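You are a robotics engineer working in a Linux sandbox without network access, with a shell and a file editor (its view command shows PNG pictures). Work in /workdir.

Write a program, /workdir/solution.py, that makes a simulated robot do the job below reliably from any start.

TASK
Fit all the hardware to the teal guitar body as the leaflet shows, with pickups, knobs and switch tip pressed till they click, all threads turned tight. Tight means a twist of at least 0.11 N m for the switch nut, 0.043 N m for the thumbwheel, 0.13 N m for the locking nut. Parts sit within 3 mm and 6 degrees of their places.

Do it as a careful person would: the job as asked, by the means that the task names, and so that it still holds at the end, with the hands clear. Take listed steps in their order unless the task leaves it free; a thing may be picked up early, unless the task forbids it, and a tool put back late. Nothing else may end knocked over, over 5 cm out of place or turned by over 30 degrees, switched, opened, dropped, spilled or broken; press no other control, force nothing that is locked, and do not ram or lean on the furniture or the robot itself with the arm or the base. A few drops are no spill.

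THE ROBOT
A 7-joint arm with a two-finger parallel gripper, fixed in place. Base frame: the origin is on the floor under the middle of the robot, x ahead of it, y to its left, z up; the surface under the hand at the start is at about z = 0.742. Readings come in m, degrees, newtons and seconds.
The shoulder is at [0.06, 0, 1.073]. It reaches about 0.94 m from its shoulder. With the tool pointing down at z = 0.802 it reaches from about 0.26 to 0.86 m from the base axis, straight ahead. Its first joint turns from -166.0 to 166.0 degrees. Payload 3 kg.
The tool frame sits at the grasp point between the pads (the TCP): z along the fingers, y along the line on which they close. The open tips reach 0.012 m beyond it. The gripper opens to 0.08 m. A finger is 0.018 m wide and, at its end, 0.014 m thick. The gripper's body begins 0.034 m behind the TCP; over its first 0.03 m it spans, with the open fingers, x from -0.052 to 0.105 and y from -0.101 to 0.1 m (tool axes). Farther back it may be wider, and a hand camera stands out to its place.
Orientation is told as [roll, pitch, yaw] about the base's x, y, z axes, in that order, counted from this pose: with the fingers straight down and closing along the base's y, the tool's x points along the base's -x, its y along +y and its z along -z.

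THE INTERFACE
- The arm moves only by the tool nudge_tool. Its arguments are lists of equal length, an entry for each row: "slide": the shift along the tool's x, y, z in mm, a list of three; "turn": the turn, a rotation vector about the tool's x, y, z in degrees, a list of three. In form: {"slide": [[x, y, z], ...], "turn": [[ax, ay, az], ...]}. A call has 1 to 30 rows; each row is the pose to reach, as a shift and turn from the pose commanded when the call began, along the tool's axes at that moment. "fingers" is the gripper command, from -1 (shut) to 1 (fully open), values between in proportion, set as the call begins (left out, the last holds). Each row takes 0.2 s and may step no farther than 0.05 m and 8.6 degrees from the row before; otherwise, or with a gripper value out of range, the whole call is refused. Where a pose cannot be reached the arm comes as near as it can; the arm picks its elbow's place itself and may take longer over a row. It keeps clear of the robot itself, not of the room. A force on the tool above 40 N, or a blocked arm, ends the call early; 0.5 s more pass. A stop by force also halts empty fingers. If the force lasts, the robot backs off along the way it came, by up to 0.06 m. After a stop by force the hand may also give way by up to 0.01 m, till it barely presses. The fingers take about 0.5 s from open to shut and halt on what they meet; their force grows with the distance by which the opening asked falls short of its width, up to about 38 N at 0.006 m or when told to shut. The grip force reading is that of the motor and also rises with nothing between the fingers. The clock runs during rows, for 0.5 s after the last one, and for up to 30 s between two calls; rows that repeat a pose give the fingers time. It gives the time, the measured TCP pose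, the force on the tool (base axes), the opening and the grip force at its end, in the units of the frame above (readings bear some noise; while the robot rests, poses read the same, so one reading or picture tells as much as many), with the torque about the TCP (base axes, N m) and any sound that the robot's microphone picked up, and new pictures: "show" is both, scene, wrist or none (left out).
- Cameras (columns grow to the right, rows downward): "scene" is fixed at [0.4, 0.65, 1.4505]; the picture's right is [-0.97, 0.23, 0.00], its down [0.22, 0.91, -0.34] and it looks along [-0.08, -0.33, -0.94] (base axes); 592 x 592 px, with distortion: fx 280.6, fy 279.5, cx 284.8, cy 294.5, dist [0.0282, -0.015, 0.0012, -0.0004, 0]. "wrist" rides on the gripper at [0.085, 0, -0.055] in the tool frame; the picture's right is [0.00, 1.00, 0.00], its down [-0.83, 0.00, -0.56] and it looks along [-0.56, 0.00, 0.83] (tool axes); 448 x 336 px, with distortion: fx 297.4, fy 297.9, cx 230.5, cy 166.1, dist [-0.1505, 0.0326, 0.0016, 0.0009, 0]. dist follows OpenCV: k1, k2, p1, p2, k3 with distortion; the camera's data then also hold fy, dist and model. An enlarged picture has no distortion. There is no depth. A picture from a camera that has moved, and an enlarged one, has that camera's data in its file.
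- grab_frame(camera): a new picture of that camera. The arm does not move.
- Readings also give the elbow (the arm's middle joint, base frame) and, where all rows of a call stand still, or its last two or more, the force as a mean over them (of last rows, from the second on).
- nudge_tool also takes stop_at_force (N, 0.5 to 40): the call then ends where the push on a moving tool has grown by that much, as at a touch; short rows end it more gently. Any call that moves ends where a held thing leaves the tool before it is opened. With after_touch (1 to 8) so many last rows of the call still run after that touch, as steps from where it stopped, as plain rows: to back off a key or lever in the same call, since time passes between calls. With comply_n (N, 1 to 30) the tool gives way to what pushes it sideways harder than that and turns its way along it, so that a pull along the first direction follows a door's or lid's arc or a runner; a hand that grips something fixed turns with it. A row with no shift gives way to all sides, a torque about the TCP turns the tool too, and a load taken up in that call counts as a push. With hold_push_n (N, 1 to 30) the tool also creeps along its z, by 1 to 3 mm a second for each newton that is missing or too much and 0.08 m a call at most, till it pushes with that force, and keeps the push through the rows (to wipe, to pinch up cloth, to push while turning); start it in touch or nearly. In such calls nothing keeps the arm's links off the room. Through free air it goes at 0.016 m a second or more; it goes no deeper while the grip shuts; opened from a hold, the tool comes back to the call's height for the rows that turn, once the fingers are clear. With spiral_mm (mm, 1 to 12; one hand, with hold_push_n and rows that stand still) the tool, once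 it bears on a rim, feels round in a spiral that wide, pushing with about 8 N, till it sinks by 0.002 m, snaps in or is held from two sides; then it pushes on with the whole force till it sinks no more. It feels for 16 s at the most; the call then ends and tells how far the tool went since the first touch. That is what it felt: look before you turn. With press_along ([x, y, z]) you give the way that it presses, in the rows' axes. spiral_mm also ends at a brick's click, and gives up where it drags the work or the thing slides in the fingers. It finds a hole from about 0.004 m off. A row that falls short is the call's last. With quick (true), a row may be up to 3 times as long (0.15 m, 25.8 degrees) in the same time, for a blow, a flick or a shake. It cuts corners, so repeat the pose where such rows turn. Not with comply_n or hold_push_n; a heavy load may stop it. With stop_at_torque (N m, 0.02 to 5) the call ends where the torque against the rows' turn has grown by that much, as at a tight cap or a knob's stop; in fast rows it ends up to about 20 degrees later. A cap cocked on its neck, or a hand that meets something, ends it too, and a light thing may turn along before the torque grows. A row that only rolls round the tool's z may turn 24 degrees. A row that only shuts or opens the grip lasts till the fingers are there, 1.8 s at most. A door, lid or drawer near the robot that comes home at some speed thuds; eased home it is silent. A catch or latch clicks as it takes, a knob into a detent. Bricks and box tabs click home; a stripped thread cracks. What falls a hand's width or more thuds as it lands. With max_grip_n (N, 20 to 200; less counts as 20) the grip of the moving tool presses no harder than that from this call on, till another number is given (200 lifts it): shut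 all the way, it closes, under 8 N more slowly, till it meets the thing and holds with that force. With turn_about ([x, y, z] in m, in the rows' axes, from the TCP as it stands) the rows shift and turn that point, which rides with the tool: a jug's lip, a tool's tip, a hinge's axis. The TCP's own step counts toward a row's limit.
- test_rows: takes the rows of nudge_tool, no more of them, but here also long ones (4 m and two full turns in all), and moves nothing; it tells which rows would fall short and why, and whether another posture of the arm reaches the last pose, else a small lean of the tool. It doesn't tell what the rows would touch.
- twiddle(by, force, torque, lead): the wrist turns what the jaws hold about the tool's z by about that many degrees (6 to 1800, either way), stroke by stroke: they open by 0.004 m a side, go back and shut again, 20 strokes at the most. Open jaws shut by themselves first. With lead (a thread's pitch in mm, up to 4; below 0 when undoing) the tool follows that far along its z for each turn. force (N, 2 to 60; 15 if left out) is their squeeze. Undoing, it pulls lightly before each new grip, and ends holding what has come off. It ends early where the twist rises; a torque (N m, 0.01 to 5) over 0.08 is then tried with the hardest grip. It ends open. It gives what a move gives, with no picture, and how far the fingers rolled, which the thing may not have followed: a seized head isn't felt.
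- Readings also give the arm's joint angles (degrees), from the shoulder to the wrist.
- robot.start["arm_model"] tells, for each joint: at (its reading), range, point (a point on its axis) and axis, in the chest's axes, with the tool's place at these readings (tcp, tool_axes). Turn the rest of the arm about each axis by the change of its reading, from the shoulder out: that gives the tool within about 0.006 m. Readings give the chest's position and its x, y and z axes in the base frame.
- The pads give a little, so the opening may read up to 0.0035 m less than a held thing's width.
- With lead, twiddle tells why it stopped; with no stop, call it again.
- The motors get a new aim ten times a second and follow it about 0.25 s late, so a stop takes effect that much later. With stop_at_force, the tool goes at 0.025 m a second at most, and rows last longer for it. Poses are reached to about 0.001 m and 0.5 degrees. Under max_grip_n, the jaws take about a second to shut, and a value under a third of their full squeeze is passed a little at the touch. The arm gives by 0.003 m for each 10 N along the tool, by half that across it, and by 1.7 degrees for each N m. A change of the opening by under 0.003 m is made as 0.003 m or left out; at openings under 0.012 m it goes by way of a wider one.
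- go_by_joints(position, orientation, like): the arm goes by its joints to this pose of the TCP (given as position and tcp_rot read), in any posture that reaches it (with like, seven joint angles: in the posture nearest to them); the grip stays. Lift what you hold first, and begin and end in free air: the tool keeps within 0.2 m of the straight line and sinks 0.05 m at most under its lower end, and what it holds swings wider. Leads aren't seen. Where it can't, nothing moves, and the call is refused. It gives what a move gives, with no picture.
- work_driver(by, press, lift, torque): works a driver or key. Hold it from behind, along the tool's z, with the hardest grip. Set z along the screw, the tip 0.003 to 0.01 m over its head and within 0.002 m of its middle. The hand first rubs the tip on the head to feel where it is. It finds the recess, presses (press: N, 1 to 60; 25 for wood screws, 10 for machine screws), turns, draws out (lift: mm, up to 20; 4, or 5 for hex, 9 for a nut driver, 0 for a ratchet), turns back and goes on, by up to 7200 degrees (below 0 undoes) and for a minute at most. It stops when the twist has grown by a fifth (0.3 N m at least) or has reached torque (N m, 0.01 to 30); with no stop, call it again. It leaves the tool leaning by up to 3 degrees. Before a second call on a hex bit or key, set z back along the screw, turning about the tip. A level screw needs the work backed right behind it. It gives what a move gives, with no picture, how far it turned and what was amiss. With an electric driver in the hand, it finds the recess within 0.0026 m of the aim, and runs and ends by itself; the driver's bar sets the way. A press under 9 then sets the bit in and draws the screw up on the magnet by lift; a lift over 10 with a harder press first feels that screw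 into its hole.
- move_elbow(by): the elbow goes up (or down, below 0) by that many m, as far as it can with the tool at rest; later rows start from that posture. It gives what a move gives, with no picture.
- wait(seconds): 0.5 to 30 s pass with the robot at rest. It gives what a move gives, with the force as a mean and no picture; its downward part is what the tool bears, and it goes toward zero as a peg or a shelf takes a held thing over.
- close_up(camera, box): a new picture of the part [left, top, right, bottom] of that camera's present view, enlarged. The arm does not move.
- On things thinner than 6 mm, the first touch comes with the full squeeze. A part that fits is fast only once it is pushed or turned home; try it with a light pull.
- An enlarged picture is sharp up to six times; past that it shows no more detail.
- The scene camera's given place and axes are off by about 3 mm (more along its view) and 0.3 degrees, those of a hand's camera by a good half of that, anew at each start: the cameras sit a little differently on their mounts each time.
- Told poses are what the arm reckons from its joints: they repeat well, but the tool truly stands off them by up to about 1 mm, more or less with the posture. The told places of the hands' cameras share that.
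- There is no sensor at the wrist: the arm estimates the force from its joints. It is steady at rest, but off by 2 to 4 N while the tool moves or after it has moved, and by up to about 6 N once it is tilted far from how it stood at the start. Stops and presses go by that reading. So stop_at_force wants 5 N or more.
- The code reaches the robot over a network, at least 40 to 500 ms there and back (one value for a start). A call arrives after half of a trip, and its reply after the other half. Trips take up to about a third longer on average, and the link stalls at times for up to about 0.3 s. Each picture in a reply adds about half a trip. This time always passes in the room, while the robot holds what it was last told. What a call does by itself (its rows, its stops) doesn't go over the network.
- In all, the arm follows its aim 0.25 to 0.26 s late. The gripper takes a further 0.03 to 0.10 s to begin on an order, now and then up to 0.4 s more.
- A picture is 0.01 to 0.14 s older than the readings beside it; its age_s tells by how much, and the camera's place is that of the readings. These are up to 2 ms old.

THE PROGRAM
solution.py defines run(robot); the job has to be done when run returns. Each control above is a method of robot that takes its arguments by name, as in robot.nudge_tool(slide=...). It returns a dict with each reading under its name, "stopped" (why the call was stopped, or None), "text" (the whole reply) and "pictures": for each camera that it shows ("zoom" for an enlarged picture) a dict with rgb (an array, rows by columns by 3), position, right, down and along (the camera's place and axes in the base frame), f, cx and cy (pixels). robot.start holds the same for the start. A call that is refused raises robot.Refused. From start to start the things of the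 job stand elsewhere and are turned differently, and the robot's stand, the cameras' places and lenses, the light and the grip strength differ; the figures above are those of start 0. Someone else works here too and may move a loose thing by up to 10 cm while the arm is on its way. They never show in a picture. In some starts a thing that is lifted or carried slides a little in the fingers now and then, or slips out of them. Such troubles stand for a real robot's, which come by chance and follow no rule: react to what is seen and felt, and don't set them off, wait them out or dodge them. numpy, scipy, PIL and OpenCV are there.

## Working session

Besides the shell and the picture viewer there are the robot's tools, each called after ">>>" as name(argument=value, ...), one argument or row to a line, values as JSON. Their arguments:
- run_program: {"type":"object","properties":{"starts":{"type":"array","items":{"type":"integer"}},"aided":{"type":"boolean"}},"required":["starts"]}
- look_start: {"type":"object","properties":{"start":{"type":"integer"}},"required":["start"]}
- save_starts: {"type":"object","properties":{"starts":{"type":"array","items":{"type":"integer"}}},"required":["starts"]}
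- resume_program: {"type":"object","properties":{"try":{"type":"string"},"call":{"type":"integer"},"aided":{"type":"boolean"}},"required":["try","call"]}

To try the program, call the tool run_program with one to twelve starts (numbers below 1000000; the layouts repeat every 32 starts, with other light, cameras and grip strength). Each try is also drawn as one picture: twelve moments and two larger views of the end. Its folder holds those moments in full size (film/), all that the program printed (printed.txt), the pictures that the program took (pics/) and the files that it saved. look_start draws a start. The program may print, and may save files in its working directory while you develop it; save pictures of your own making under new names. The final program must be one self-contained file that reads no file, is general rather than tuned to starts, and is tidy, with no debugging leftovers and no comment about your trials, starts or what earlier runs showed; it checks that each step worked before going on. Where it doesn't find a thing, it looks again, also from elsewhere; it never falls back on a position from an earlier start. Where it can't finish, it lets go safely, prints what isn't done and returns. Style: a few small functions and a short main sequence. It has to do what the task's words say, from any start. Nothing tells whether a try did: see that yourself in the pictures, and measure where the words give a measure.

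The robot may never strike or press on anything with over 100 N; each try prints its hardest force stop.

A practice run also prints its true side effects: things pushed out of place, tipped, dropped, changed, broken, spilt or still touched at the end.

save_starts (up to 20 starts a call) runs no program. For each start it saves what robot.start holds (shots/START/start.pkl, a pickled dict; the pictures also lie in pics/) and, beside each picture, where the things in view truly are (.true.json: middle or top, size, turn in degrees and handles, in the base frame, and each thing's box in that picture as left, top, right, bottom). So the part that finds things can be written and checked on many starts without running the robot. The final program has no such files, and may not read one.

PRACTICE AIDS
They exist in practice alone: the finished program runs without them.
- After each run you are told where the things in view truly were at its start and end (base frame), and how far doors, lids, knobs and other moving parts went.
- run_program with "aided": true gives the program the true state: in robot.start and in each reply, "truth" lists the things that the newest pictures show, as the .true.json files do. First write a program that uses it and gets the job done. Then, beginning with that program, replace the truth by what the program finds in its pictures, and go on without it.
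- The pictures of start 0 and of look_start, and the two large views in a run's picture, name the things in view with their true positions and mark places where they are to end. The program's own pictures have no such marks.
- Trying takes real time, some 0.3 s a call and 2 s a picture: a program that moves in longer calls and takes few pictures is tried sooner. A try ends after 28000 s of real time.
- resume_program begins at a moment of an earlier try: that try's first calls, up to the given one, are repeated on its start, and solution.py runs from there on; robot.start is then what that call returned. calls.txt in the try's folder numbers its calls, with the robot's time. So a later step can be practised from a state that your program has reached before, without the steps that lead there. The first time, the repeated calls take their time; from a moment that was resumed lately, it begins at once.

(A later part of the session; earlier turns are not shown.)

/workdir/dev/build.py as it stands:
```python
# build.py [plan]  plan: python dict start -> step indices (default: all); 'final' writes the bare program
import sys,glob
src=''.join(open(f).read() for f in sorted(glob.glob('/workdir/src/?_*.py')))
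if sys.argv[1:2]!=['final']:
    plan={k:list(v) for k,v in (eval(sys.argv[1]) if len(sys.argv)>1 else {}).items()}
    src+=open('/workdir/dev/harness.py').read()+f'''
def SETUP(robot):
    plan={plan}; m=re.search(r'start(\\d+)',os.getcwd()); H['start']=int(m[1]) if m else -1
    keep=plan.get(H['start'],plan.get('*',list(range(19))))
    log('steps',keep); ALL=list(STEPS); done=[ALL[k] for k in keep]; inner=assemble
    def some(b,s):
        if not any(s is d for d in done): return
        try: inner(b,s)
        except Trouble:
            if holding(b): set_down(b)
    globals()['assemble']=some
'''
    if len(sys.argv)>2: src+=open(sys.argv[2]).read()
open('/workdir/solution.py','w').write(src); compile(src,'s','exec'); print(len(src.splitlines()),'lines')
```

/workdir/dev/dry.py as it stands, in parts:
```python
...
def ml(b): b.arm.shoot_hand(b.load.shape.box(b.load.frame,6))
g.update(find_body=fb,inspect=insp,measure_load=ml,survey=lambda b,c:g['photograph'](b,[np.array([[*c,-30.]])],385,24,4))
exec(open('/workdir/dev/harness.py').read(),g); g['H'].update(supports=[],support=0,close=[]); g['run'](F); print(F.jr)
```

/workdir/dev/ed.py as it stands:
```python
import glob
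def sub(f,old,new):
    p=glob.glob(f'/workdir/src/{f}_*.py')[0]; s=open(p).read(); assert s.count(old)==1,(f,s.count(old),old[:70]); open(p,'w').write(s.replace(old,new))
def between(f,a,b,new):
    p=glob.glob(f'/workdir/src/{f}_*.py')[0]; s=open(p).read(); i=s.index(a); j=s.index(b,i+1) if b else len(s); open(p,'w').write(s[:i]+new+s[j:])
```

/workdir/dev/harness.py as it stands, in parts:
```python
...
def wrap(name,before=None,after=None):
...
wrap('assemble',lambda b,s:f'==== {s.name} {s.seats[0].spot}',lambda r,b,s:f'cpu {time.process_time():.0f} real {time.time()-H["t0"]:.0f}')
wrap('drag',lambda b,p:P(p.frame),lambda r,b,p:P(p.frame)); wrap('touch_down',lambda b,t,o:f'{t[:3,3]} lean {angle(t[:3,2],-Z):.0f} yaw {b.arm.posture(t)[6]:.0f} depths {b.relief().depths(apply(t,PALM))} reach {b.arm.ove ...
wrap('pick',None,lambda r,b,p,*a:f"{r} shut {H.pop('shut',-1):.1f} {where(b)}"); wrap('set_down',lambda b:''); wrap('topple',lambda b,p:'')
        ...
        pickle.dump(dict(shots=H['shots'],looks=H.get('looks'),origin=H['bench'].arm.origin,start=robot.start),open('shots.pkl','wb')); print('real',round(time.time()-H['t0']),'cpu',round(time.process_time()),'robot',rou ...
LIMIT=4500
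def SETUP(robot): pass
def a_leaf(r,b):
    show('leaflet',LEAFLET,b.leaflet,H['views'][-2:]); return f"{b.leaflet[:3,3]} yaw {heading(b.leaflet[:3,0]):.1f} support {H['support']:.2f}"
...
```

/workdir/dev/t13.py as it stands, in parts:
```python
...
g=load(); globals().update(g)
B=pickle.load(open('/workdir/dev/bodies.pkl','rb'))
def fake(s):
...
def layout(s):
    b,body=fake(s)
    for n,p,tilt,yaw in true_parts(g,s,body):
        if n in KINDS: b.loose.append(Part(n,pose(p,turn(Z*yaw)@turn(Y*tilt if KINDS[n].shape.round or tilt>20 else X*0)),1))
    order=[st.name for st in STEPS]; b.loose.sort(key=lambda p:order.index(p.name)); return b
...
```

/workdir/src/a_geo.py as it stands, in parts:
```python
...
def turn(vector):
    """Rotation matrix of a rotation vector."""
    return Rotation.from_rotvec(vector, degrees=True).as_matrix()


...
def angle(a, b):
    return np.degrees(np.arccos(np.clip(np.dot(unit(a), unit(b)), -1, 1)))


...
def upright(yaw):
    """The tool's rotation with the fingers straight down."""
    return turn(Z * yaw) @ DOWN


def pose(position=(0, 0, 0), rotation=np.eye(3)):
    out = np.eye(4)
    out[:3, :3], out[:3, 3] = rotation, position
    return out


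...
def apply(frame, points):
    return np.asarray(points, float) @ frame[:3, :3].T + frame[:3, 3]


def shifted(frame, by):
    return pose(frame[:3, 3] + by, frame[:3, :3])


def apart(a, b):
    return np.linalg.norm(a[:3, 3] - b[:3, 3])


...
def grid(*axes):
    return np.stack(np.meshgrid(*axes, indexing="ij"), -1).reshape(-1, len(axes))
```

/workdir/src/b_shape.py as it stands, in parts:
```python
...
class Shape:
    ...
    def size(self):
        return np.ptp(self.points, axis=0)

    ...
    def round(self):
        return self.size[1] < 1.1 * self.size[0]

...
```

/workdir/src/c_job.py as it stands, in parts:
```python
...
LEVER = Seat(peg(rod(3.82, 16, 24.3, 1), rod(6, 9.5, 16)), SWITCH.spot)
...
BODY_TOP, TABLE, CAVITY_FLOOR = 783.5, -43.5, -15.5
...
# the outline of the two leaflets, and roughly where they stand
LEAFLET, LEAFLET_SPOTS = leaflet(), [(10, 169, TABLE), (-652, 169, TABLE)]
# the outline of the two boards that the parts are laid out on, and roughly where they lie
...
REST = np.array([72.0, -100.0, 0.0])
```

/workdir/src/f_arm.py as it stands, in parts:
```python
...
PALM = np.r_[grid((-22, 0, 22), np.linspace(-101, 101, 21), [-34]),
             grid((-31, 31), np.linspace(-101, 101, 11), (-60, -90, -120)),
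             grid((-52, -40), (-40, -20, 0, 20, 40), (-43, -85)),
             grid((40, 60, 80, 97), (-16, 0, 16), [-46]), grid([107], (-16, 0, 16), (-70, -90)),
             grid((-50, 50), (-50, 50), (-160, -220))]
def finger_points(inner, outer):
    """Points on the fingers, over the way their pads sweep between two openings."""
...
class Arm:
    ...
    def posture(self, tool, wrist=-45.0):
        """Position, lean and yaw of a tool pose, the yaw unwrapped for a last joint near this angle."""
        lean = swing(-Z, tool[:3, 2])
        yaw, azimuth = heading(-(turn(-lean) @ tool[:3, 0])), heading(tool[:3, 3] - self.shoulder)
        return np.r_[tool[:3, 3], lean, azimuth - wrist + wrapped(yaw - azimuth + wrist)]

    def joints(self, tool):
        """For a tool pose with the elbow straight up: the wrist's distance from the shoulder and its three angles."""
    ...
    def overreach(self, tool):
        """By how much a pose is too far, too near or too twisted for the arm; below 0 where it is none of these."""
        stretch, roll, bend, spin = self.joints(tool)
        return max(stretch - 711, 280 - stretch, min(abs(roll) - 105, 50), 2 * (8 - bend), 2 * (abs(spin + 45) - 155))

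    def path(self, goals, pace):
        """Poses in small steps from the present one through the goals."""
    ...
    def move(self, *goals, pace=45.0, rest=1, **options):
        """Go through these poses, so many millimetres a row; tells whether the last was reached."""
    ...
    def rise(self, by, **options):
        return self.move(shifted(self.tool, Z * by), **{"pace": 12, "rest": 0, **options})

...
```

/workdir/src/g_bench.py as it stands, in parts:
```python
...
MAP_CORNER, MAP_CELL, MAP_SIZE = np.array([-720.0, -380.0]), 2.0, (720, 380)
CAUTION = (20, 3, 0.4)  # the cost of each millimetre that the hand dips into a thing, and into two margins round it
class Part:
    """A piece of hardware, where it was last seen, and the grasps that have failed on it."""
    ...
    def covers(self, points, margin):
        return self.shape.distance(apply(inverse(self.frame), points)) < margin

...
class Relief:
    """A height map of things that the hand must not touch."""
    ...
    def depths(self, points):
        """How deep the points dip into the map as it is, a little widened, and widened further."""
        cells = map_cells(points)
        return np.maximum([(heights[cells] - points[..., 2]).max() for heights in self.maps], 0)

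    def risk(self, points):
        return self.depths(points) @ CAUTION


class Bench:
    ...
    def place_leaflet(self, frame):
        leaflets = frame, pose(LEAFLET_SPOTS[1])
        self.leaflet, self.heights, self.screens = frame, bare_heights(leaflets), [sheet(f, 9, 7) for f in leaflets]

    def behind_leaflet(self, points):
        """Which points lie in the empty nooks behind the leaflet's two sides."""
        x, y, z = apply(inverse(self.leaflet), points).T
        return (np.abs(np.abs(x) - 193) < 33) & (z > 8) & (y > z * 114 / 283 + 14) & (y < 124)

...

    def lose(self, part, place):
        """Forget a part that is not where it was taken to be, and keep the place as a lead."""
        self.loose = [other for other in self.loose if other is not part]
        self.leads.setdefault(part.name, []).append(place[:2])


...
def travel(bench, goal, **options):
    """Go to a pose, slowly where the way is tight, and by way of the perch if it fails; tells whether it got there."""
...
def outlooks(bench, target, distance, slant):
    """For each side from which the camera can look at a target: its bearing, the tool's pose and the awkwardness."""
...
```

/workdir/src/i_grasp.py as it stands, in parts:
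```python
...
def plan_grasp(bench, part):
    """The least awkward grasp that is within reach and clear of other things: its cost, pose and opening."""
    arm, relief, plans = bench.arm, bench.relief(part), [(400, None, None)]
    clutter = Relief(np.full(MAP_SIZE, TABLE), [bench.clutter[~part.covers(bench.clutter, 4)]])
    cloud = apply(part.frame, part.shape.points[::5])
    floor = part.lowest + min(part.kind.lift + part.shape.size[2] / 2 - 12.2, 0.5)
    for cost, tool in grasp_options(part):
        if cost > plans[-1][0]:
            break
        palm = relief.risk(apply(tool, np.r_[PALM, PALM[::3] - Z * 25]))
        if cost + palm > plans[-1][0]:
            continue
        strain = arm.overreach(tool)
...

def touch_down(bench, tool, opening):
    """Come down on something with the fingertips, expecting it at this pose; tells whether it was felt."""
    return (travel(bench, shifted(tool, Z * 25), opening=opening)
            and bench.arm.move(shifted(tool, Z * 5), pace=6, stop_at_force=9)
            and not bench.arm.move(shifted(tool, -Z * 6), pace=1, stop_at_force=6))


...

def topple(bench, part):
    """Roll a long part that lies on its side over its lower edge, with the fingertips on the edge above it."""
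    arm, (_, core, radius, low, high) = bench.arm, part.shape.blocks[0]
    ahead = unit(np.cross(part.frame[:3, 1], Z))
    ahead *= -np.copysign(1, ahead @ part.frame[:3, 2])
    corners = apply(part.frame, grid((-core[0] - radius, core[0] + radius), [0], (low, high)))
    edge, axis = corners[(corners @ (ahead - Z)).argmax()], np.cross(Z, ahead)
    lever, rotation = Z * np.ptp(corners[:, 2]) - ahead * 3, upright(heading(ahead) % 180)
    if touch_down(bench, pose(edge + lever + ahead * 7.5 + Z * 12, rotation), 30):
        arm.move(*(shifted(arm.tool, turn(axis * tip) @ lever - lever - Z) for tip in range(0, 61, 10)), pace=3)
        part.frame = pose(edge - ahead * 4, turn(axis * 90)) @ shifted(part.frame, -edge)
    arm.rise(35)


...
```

View /workdir/v/a.png

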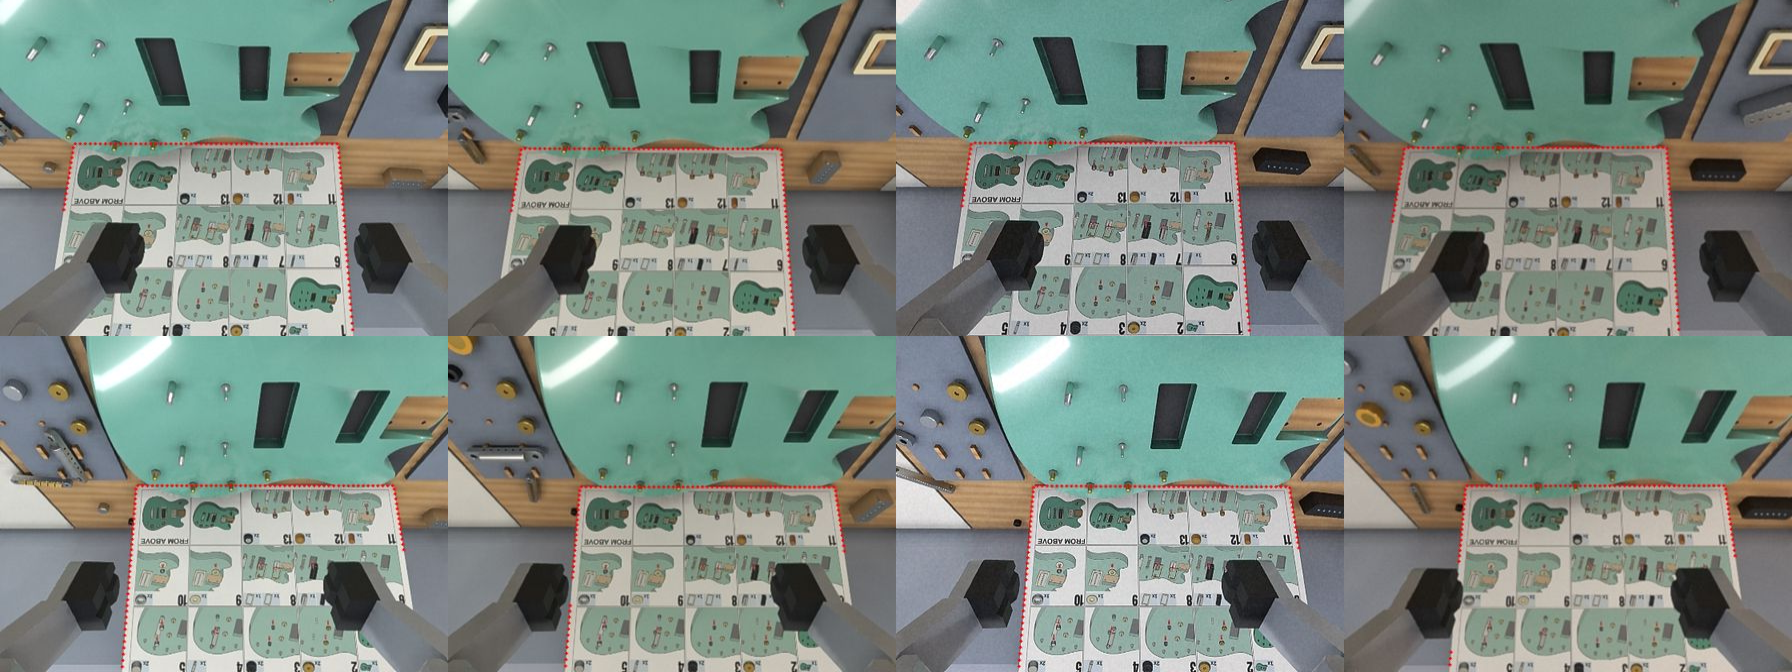

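```bash
cd /workdir/dev; cat > /tmp/ed2.py <<'E'
import sys; sys.path.insert(0,'/workdir/dev')
from ed import *
sub('c','[(10, 169, TABLE), (-652, 169, TABLE)]','[(10, 169, -38.5), (-652, 169, -38.5)]')
sub('g','''    def lose(self''','''    def unknowns(self, without):
        """The relief of whatever else shows edges in the pictures: pegs, rails, parts not made out."""
        return Relief(np.full(MAP_SIZE, TABLE), [self.clutter[~without.covers(self.clutter, 4)]])

    def lose(self''')
sub('i','''    arm, relief, plans = bench.arm, bench.relief(part), [(400, None, None)]
    clutter = Relief(np.full(MAP_SIZE, TABLE), [bench.clutter[~part.covers(bench.clutter, 4)]])
''','''    arm, relief, clutter, plans = bench.arm, bench.relief(part), bench.unknowns(part), [(400, None, None)]
''')
between('i','def touch_down','def topple','''def touch_down(bench, tool, opening, aside=0.0):
    """Come down on something with the fingertips, expecting it at this pose; tells whether it was felt."""
    return (travel(bench, shifted(tool, Z * 25 + aside), opening=opening)
            and bench.arm.move(shifted(tool, Z * 25), shifted(tool, Z * 5), pace=6, stop_at_force=9)
            and not bench.arm.move(shifted(tool, -Z * 6), pace=1, stop_at_force=6))


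def fingertip_poses(spot):
    """Tool poses that set the tip of one wide-open finger on a spot."""
    for yaw, pitch, roll, side in grid(range(0, 360, 15), range(-40, 41, 8), (0, 8, 16), (-1, 1)):
        rotation = upright(yaw) @ turn(Y * pitch) @ turn(X * roll * side)
        tip = np.array([0, 47 * side, 12]) + (8, 6, 0) * np.sign(-rotation[2].round(2))
        yield pose(spot - rotation @ tip, rotation)


def plan_drag(bench, part):
    """The least awkward way to draw a part toward open ground: its cost, the tool's pose and the pull."""
    relief, clutter, hand = bench.relief(part), bench.unknowns(part), np.r_[PALM, finger_points(80, 80)]
    cloud = apply(part.frame, part.shape.points[::3])
    top = np.r_[part.frame[:2, 3], cloud[:, 2].max()]
    ground = REST if part.lowest > CAVITY_FLOOR else np.array([np.copysign(320, top[0]), 60, 0])

    def hindrance(pull):
        swept = np.concatenate([cloud + Z * 2 + pull * share for share in np.linspace(0.2, 1, 5)])
        gain = np.linalg.norm((top - ground)[:2]) - np.linalg.norm((top + pull - ground)[:2])
        return 3 * relief.depths(swept)[0] + 1.5 * clutter.depths(swept)[0] + np.linalg.norm(pull) - gain

    def awkwardness(tool, pull):
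        points = apply(tool, hand)
        swept = np.concatenate([points + shift for shift in grid((0, 0.33, 0.67), (0, 25)) @ (pull, Z)])
        swept = np.r_[swept[~bench.behind_leaflet(swept)], points + pull if pull.any() else points[:0]]
        return (relief.risk(swept) + 1.5 * clutter.depths(swept)[0] + angle(tool[:3, 2], -Z)
                + 5 * max(bench.arm.overreach(tool) + 15, 0))

    tools = sorted(fingertip_poses(top), key=lambda tool: awkwardness(tool, np.zeros(3)))[:40]
    pulls = [turn(Z * yaw) @ X * length for yaw in range(0, 360, 15) for length in (45, 70)]
    pulls = sorted(((hindrance(pull), pull) for pull in pulls), key=lambda option: option[0])[:24]
    return min(((cost + awkwardness(tool, pull), tool, pull) for cost, pull in pulls for tool in tools),
               key=lambda plan: plan[0])


def drag(bench, part):
    """Draw a part toward open ground with the tip of one finger on its top, if the hand has room for that."""
    arm, (cost, tool, pull) = bench.arm, plan_drag(bench, part)
    if cost > 400:
        return
    if touch_down(bench, tool, 80, pull):
        start = arm.tool
        arm.move(shifted(start, -Z * 2.5), shifted(start, pull - Z * 2.5), pace=4, stop_at_force=20)
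        part.frame, part.failed = shifted(part.frame, (arm.tool - start)[:3, 3] * (1, 1, 0)), []
    arm.rise(25)
    if apart(arm.tool, tool) < 100:
        arm.move(shifted(tool, pull + Z * 25), pace=12, stop_at_force=12)


''')
E
python3 /tmp/ed2.py
python3 - <<'E'
s=open('/workdir/dev/harness.py').read()
s=s.replace("wrap('touch_down',lambda b,t,o:","wrap('plan_drag',None,lambda r,b,p:f'cost {r[0]:.0f} pull {r[2]}'); wrap('touch_down',lambda b,t,*o:")
open('/workdir/dev/harness.py','w').write(s)
E
cat > t31.py <<'E'
from t13 import *
LF={17:(-1.3,168.4,0),27:(11.7,170.6,-1.1),30:(0,168,0),22:(23.6,168.7,0),21:(11.1,172.6,0),12:(7.4,174.9,0)}
for s in map(int,sys.argv[1:]):
    b=layout(s); x,y,a=LF.get(s,(0,168.5,0)); b.place_leaflet(pose((x,y,-38.5),turn(Z*a)))
    extra={17:(248,290),30:(272,295),12:(266,233)}
    if s in extra and not any(np.linalg.norm(p.frame[:2,3]-extra[s])<15 for p in b.loose): b.loose.insert(2,Part('spacer',pose((*extra[s],-38.5)),1))
    for part in list(b.loose):
        patience=150
        for k in range(4):
            t=time.time(); c,tool,op=plan_grasp(b,part); t=time.time()-t
            if c<patience:
                if k or c>90: print(s,part.name,part.frame[:3,3].round(),f'grasp {c:.0f} {t:.0f}s views',len(list(outlooks(b,part.frame[:3,3],150+part.shape.size[1]/4,33))))
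                break
            t2=time.time(); dc,tool,pull=plan_drag(b,part); t2=time.time()-t2
            pts=apply(tool,np.r_[PALM,finger_points(80,80)]); nook=b.behind_leaflet(pts)
            print(s,part.name,part.frame[:3,3].round(),f'grasp {c:.0f} {t:.0f}s views',len(list(outlooks(b,part.frame[:3,3],150+part.shape.size[1]/4,33))),f'drag {dc:.0f} {t2:.0f}s lean {angle(tool[:3,2],-Z):.0f} yaw {b.arm.posture(tool)[6]:.0f} pull',pull.round(),'nook',nook.sum(),b.relief(part).depths(pts[~nook]),b.relief(part).depths(pts+pull),f'reach {b.arm.overreach(tool):.0f}',flush=True)
            if dc<400: part.frame=shifted(part.frame,pull*.85)
            patience+=40
        b.loose.remove(part)
E
(python3 t31.py 17 27 30 > /tmp/o1 2>&1 & python3 t31.py 22 21 12 14 7 > /tmp/o2 2>&1; wait); cat /tmp/o1 /tmp/o2
```

```text
17 spacer [248. 290. -38.] grasp 400 3s views 8 drag 637 2s lean 41 yaw 102 pull [ 32. -32.   0.] nook 13 [24.11 28.34 47.9 ] [ 0.    4.08 18.07] reach -18
17 spacer [248. 290. -38.] grasp 400 3s views 8 drag 637 2s lean 41 yaw 102 pull [ 32. -32.   0.] nook 13 [24.11 28.34 47.9 ] [ 0.    4.08 18.07] reach -18
17 spacer [248. 290. -38.] grasp 400 3s views 8 drag 637 2s lean 41 yaw 102 pull [ 32. -32.   0.] nook 13 [24.11 28.34 47.9 ] [ 0.    4.08 18.07] reach -18
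17 spacer [248. 290. -38.] grasp 400 3s views 8 drag 637 2s lean 41 yaw 102 pull [ 32. -32.   0.] nook 13 [24.11 28.34 47.9 ] [ 0.    4.08 18.07] reach -18
17 neck pickup [-356.  266.  -31.] grasp 106 1s views 10
27 spacer [247. 258. -39.] grasp 400 3s views 7 drag 186 2s lean 41 yaw 168 pull [ 12. -43.   0.] nook 34 [ 0.    0.   58.75] [0. 0. 0.] reach 9
27 spacer [257. 221. -39.] grasp 63 2s views 10
30 spacer [272. 295. -39.] grasp 400 3s views 8 drag 100 2s lean 32 yaw 90 pull [ 12. -43.   0.] nook 7 [ 0.    0.   15.75] [0. 0. 0.] reach -6
30 spacer [282. 258. -39.] grasp 47 1s views 11
22 neck pickup [-281.  243.  -31.] grasp 267 4s views 10 drag 96 2s lean 40 yaw 300 pull [-12. -43.   0.] nook 1 [ 0.    0.18 19.64] [0. 0. 0.] reach -6
22 neck pickup [-291.  206.  -31.] grasp 68 1s views 12
21 bridge pickup [-285.  226.  -31.] grasp 305 2s views 11 drag 91 2s lean 41 yaw 288 pull [-12. -43.   0.] nook 0 [0. 0. 0.] [0. 0. 0.] reach -5
21 bridge pickup [-295.  189.  -31.] grasp 65 1s views 13
21 switch tip [-398.   30.  -39.] grasp 92 1s views 22
12 spacer [379. -66. -39.] grasp 118 2s views 24
12 tailpiece [298. 237. -37.] grasp 213 1s views 13 drag 0 2s lean 0 yaw 30 pull [ -0. -45.   0.] nook 0 [0. 0. 0.] [0. 0. 0.] reach -51
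12 tailpiece [298. 199. -37.] grasp 48 0s views 16
7 switch tip [-277.  188.  -39.] grasp 196 4s views 14 drag 16 2s lean 16 yaw 45 pull [-12. -43.   0.] nook 0 [0. 0. 0.] [0. 0. 0.] reach -20
7 switch tip [-287.  151.  -39.] grasp 97 2s views 16
```

```bash
cd /workdir/dev; cat > t32.py <<'E'
from t13 import *
b=layout(17); b.place_leaflet(pose((-1.3,168.4,-38.5))); part=Part('spacer',pose((248,290,-38.5)),1); b.loose=[p for p in b.loose if p.name=='spacer']
print([(p.name,p.frame[:3,3].round()) for p in layout(17).loose if p.frame[1,3]>150], b.arm.shoulder)
relief=b.relief(); hand=np.r_[PALM,finger_points(80,80)]; out=[]
for yaw,pitch,roll,side in grid(range(0,360,6),range(-52,53,4),(-4,0,8,16,24),(-1,1)):
    R=upright(yaw)@turn(Y*pitch)@turn(X*roll*side); tip=np.array([0,47*side,12])+(8,6,0)*np.sign(-R[2].round(2)); tool=pose(np.array([248,290,-33.5])-R@tip,R)
    pts=apply(tool,hand); k=~b.behind_leaflet(pts); d=relief.depths(pts[k])
    if d[0]<8:
        k2=~b.behind_leaflet(pts+Z*12); out.append((d@CAUTION+5*max(b.arm.overreach(tool)+15,0),yaw,pitch,roll,side,d.round(),relief.depths((pts+Z*12)[k2]).round(),round(b.arm.overreach(tool)),np.round(b.arm.joints(tool)),pts[~k,0].min().round() if (~k).any() else 0))
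for o in sorted(out,key=lambda o:o[0])[:22]: print(*o)
E
python3 t32.py
```

```text
[('locking nut', array([286., 237., -37.])), ('neck pickup', array([-356.,  266.,  -31.]))] [  51.5  -474.12  289.  ]
3.6341141639938996 90 -28 -4 1 [0. 0. 9.] [40. 43. 59.] -26 [662.  34.  21. -49.] 191.0
4.801368937038845 84 -36 0 1 [ 0.  0. 12.] [44. 47. 63.] -17 [ 690.   13.   17. -102.] 186.0
5.534068336558741 84 -36 -4 1 [0. 0. 2.] [41. 44. 60.] -14 [677.  34.  15. -90.] 187.0
14.615352772892354 78 -36 -4 1 [ 0.  2. 19.] [ 0.  0. 43.] -18 [ 693.   14.   18. -104.] 180.0
15.893654200785823 90 -28 0 1 [ 0.  3. 19.] [0. 0. 7.] -18 [657.  27.  17. -43.] 194.0
18.603038314930338 90 -32 0 1 [0. 0. 6.] [38. 42. 58.] -12 [658.  36.  14. -59.] 194.0
18.72850832985251 84 -32 -4 1 [ 0.  0. 12.] [45. 48. 64.] -12 [657.  38.  14. -59.] 187.0
60.54090892349403 96 -28 8 1 [ 0.  7. 20.] [0. 0. 8.] -9 [652.  14.  12. -36.] 185.0
64.81822819917807 96 -32 8 1 [0. 0. 6.] [38. 45. 62.] -2 [655.  19.   9. -59.] 186.0
74.23108083459014 84 -32 0 1 [ 0.  6. 18.] [0. 0. 6.] -5 [654.  25.  10. -54.] 187.0
97.3202095704725 90 -36 8 1 [ 0.  0. 12.] [41. 48. 61.] 4 [ 715.   -1.   26. -129.] 182.0
140.09632038416018 84 -40 0 1 [3. 3. 3.] [42. 45. 61.] 0 [ 711.   15.   22. -137.] 186.0
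153.90669030923766 90 -40 8 1 [0. 0. 6.] [46. 49. 65.] 15 [ 726.    4.   30. -165.] 182.0
154.21501758290094 84 -28 -4 1 [ 6.  9. 25.] [ 0.  0. 13.] -19 [655.  31.  17. -41.] 188.0
155.51570696791896 96 -36 8 1 [ 0. 43. 63.] [34. 40. 53.] -17 [ 694.   10.   17. -112.] 187.0
174.61497681677446 90 -32 8 1 [ 3.  6. 22.] [ 0.  0. 10.] 5 [644.   1.   6. -41.] 182.0
196.5752086003189 102 -36 16 1 [ 0.  0. 15.] [38. 41. 58.] 23 [ 734.    0.   32. -167.] 175.0
209.24054079369046 78 -40 0 1 [ 3.  3. 19.] [ 0.  0. 53.] 13 [ 724.    5.   30. -157.] 178.0
214.7625751051619 78 -40 -4 1 [6. 6. 9.] [41. 47. 60.] 0 [ 711.   15.   22. -137.] 179.0
222.70783545024224 96 -28 0 1 [  0.   0. 557.] [ 33.  37. 545.] -26 [664.  31.  21. -51.] 194.0
224.0394137635468 84 -20 8 1 [  0.   0. 560.] [ 34.  40. 548.] -30 [658. -10.  23.  -2.] 176.0
224.51827890289397 78 -20 0 1 [  0.   0. 561.] [ 45.  52. 549.] -32 [659.   5.  24. -10.] 181.0
```

```bash
cd /workdir/dev; cat > /tmp/ed3.py <<'E'
import sys; sys.path.insert(0,'/workdir/dev')
from ed import *
sub('i','bench.arm.move(shifted(tool, Z * 25), shifted(tool, Z * 5), pace=6, stop_at_force=9)','bench.arm.move(shifted(tool, Z * 7 + aside), shifted(tool, Z * 6), pace=6, stop_at_force=9)')
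sub('i','grid(range(0, 360, 15), range(-40, 41, 8), (0, 8, 16), (-1, 1))','grid(range(0, 360, 10), range(-40, 41, 4), (0, 8, 16), (-1, 1))')
sub('i','''grid((0, 0.33, 0.67), (0, 25)) @ (pull, Z)])
        swept = np.r_[swept[~bench.behind_leaflet(swept)], points + pull if pull.any() else points[:0]]
        return (relief.risk(swept) + 1.5 * clutter.depths(swept)[0] + angle(tool[:3, 2], -Z)
                + 5 * max(bench.arm.overreach(tool) + 15, 0))

    tools = sorted(fingertip_poses(top), key=lambda tool: awkwardness(tool, np.zeros(3)))[:40]
''','''grid(shares, (0, 7)) @ (pull, Z)])
        swept = swept[~bench.behind_leaflet(swept)]
        return (relief.risk(swept) + 1.5 * clutter.depths(swept)[0] + angle(tool[:3, 2], -Z)
                + 5 * max(bench.arm.overreach(tool) + 15, 0))

    def whole(cost, pull, tool):
        return cost + awkwardness(tool, pull, (0, 0.33, 0.67)) + relief.risk(apply(tool, hand) + pull), tool, pull

    tools = sorted(fingertip_poses(top), key=awkwardness)[:60]
''')
sub('i','def awkwardness(tool, pull):','def awkwardness(tool, pull=X, shares=(0,)):')
sub('i','''    return min(((cost + awkwardness(tool, pull), tool, pull) for cost, pull in pulls for tool in tools),
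               key=lambda plan: plan[0])
''','''    return min((whole(*option, tool) for option in pulls for tool in tools), key=lambda plan: plan[0])
''')
sub('i','''    arm.rise(25)
    if apart(arm.tool, tool) < 100:
        arm.move(shifted(tool, pull + Z * 25), pace=12, stop_at_force=12)
''','''    if apart(arm.tool, tool) < 100:
        arm.move(shifted(arm.tool, Z * 6), shifted(tool, pull + Z * 7), pace=12)
    arm.rise(25)
''')
sub('g','(y > z * 114 / 283 + 14)','(y > z * 114 / 283 + 11)')
E
python3 /tmp/ed3.py; (python3 t31.py 17 27 > /tmp/o1 2>&1 & python3 t31.py 30 22 21 > /tmp/o2 2>&1; wait); cat /tmp/o1 /tmp/o2
```

```text
17 spacer [248. 290. -38.] grasp 400 3s views 8 drag 68 4s lean 28 yaw 90 pull [ 43. -12.   0.] nook 18 [ 0.    2.77 18.98] [0. 0. 0.] reach -18
17 spacer [285. 280. -38.] grasp 400 3s views 10 drag 20 3s lean 16 yaw 70 pull [ 23. -39.   0.] nook 3 [0. 0. 0.] [0.   0.   0.89] reach -44
17 spacer [304. 247. -38.] grasp 183 4s views 13
17 neck pickup [-356.  266.  -31.] grasp 106 1s views 10
27 spacer [247. 258. -39.] grasp 400 3s views 7 drag 64 4s lean 24 yaw 90 pull [45.  0.  0.] nook 34 [ 0.    0.   15.46] [0. 0. 0.] reach -33
27 spacer [285. 258. -39.] grasp 140 3s views 10
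30 spacer [272. 295. -39.] grasp 400 3s views 8 drag 37 3s lean 36 yaw 90 pull [ 12. -43.   0.] nook 7 [0.   0.   2.77] [0. 0. 0.] reach -19
30 spacer [282. 258. -39.] grasp 47 1s views 11
22 neck pickup [-281.  243.  -31.] grasp 267 4s views 10 drag 96 4s lean 40 yaw 300 pull [-12. -43.   0.] nook 1 [ 0.    0.18 19.64] [0. 0. 0.] reach -6
22 neck pickup [-291.  206.  -31.] grasp 68 1s views 12
21 bridge pickup [-285.  226.  -31.] grasp 305 2s views 11 drag 79 4s lean 32 yaw 130 pull [-18. -68.   0.] nook 1 [ 0.    0.   11.92] [0.   0.   5.68] reach -7
21 bridge pickup [-300.  169.  -31.] grasp 46 0s views 15
21 switch tip [-398.   30.  -39.] grasp 92 1s views 22
```

```bash
cd /workdir/dev; sed -i 's/^LIMIT=4500/LIMIT=3900/' harness.py; sed -i "s/^g.update(find_body=fb,/g.update(find_leaflet=lambda b:None,find_body=fb,/" dry.py; sed -i "s/^def a_leaf(r,b):/def a_leaf(r,b):\n    if 'views' not in H: return/" harness.py; (python3 dry.py 27 2>&1 | tail -5); grep -cE "TROUBLE|Traceback" /tmp/dry/log.txt; grep -A8 "  drag" /tmp/dry/log.txt | head -30 | cut -c1-200; python3 build.py
```

```text
All the hardware is fitted.
real 19 cpu 19 robot 1189 calls 641
[np.float64(-233.2676305633921), np.float64(128.45292227701228)]
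0
   303  146   drag [246.7 257.7 -39. ] tilt 0 yaw 18
   303  146    plan_drag -> cost 61 pull [45.  0.  0.]
   303  146    touch_down [293.7 260.2 -19.8] lean 24 yaw 90 depths [194.3 197.5 213.7] reach -33
   314  149     stop touch at [293.7 260.2 -25.8]
   314  149    touch_down -> True
   317  150    heard snap
   320  152   drag -> [291.7 257.7 -39. ] tilt 0 yaw 18
   331  157   inspect -> spacer True score 1.00 [] [291.7 257.7 -39. ] tilt 0 yaw 18 [no truth]
   331  157   plan_grasp -> cost 49 lean 48 yaw -50 open 22 [-6.   0.  10.2] axis [ -0. -48.   0.] depths [ 0.   0.  11.7] reach -16
   345  163   pick -> True shut 14.0 w 14.0 part at [291.7 257.7  -4. ] tilt 0 yaw 18
   345  163   set_down 
   355  166    measure_load -> [-6.   0.  10.2] axis [  0. -48.   0.] was [-6.   0.  10.2] w 14.0 [] [no truth]
   360  168    stop touch at [  68.4 -100.     8.3]
   367  174   inspect -> spacer True score 1.00 [] [  72. -100.    5.] tilt 0 yaw -112 [no truth]
   367  174   plan_grasp -> cost 2 lean 0 yaw 92 open 22 [0. 0. 9.] axis [0. 0. 0.] depths [0. 0. 0.] reach -13
1724 lines
```

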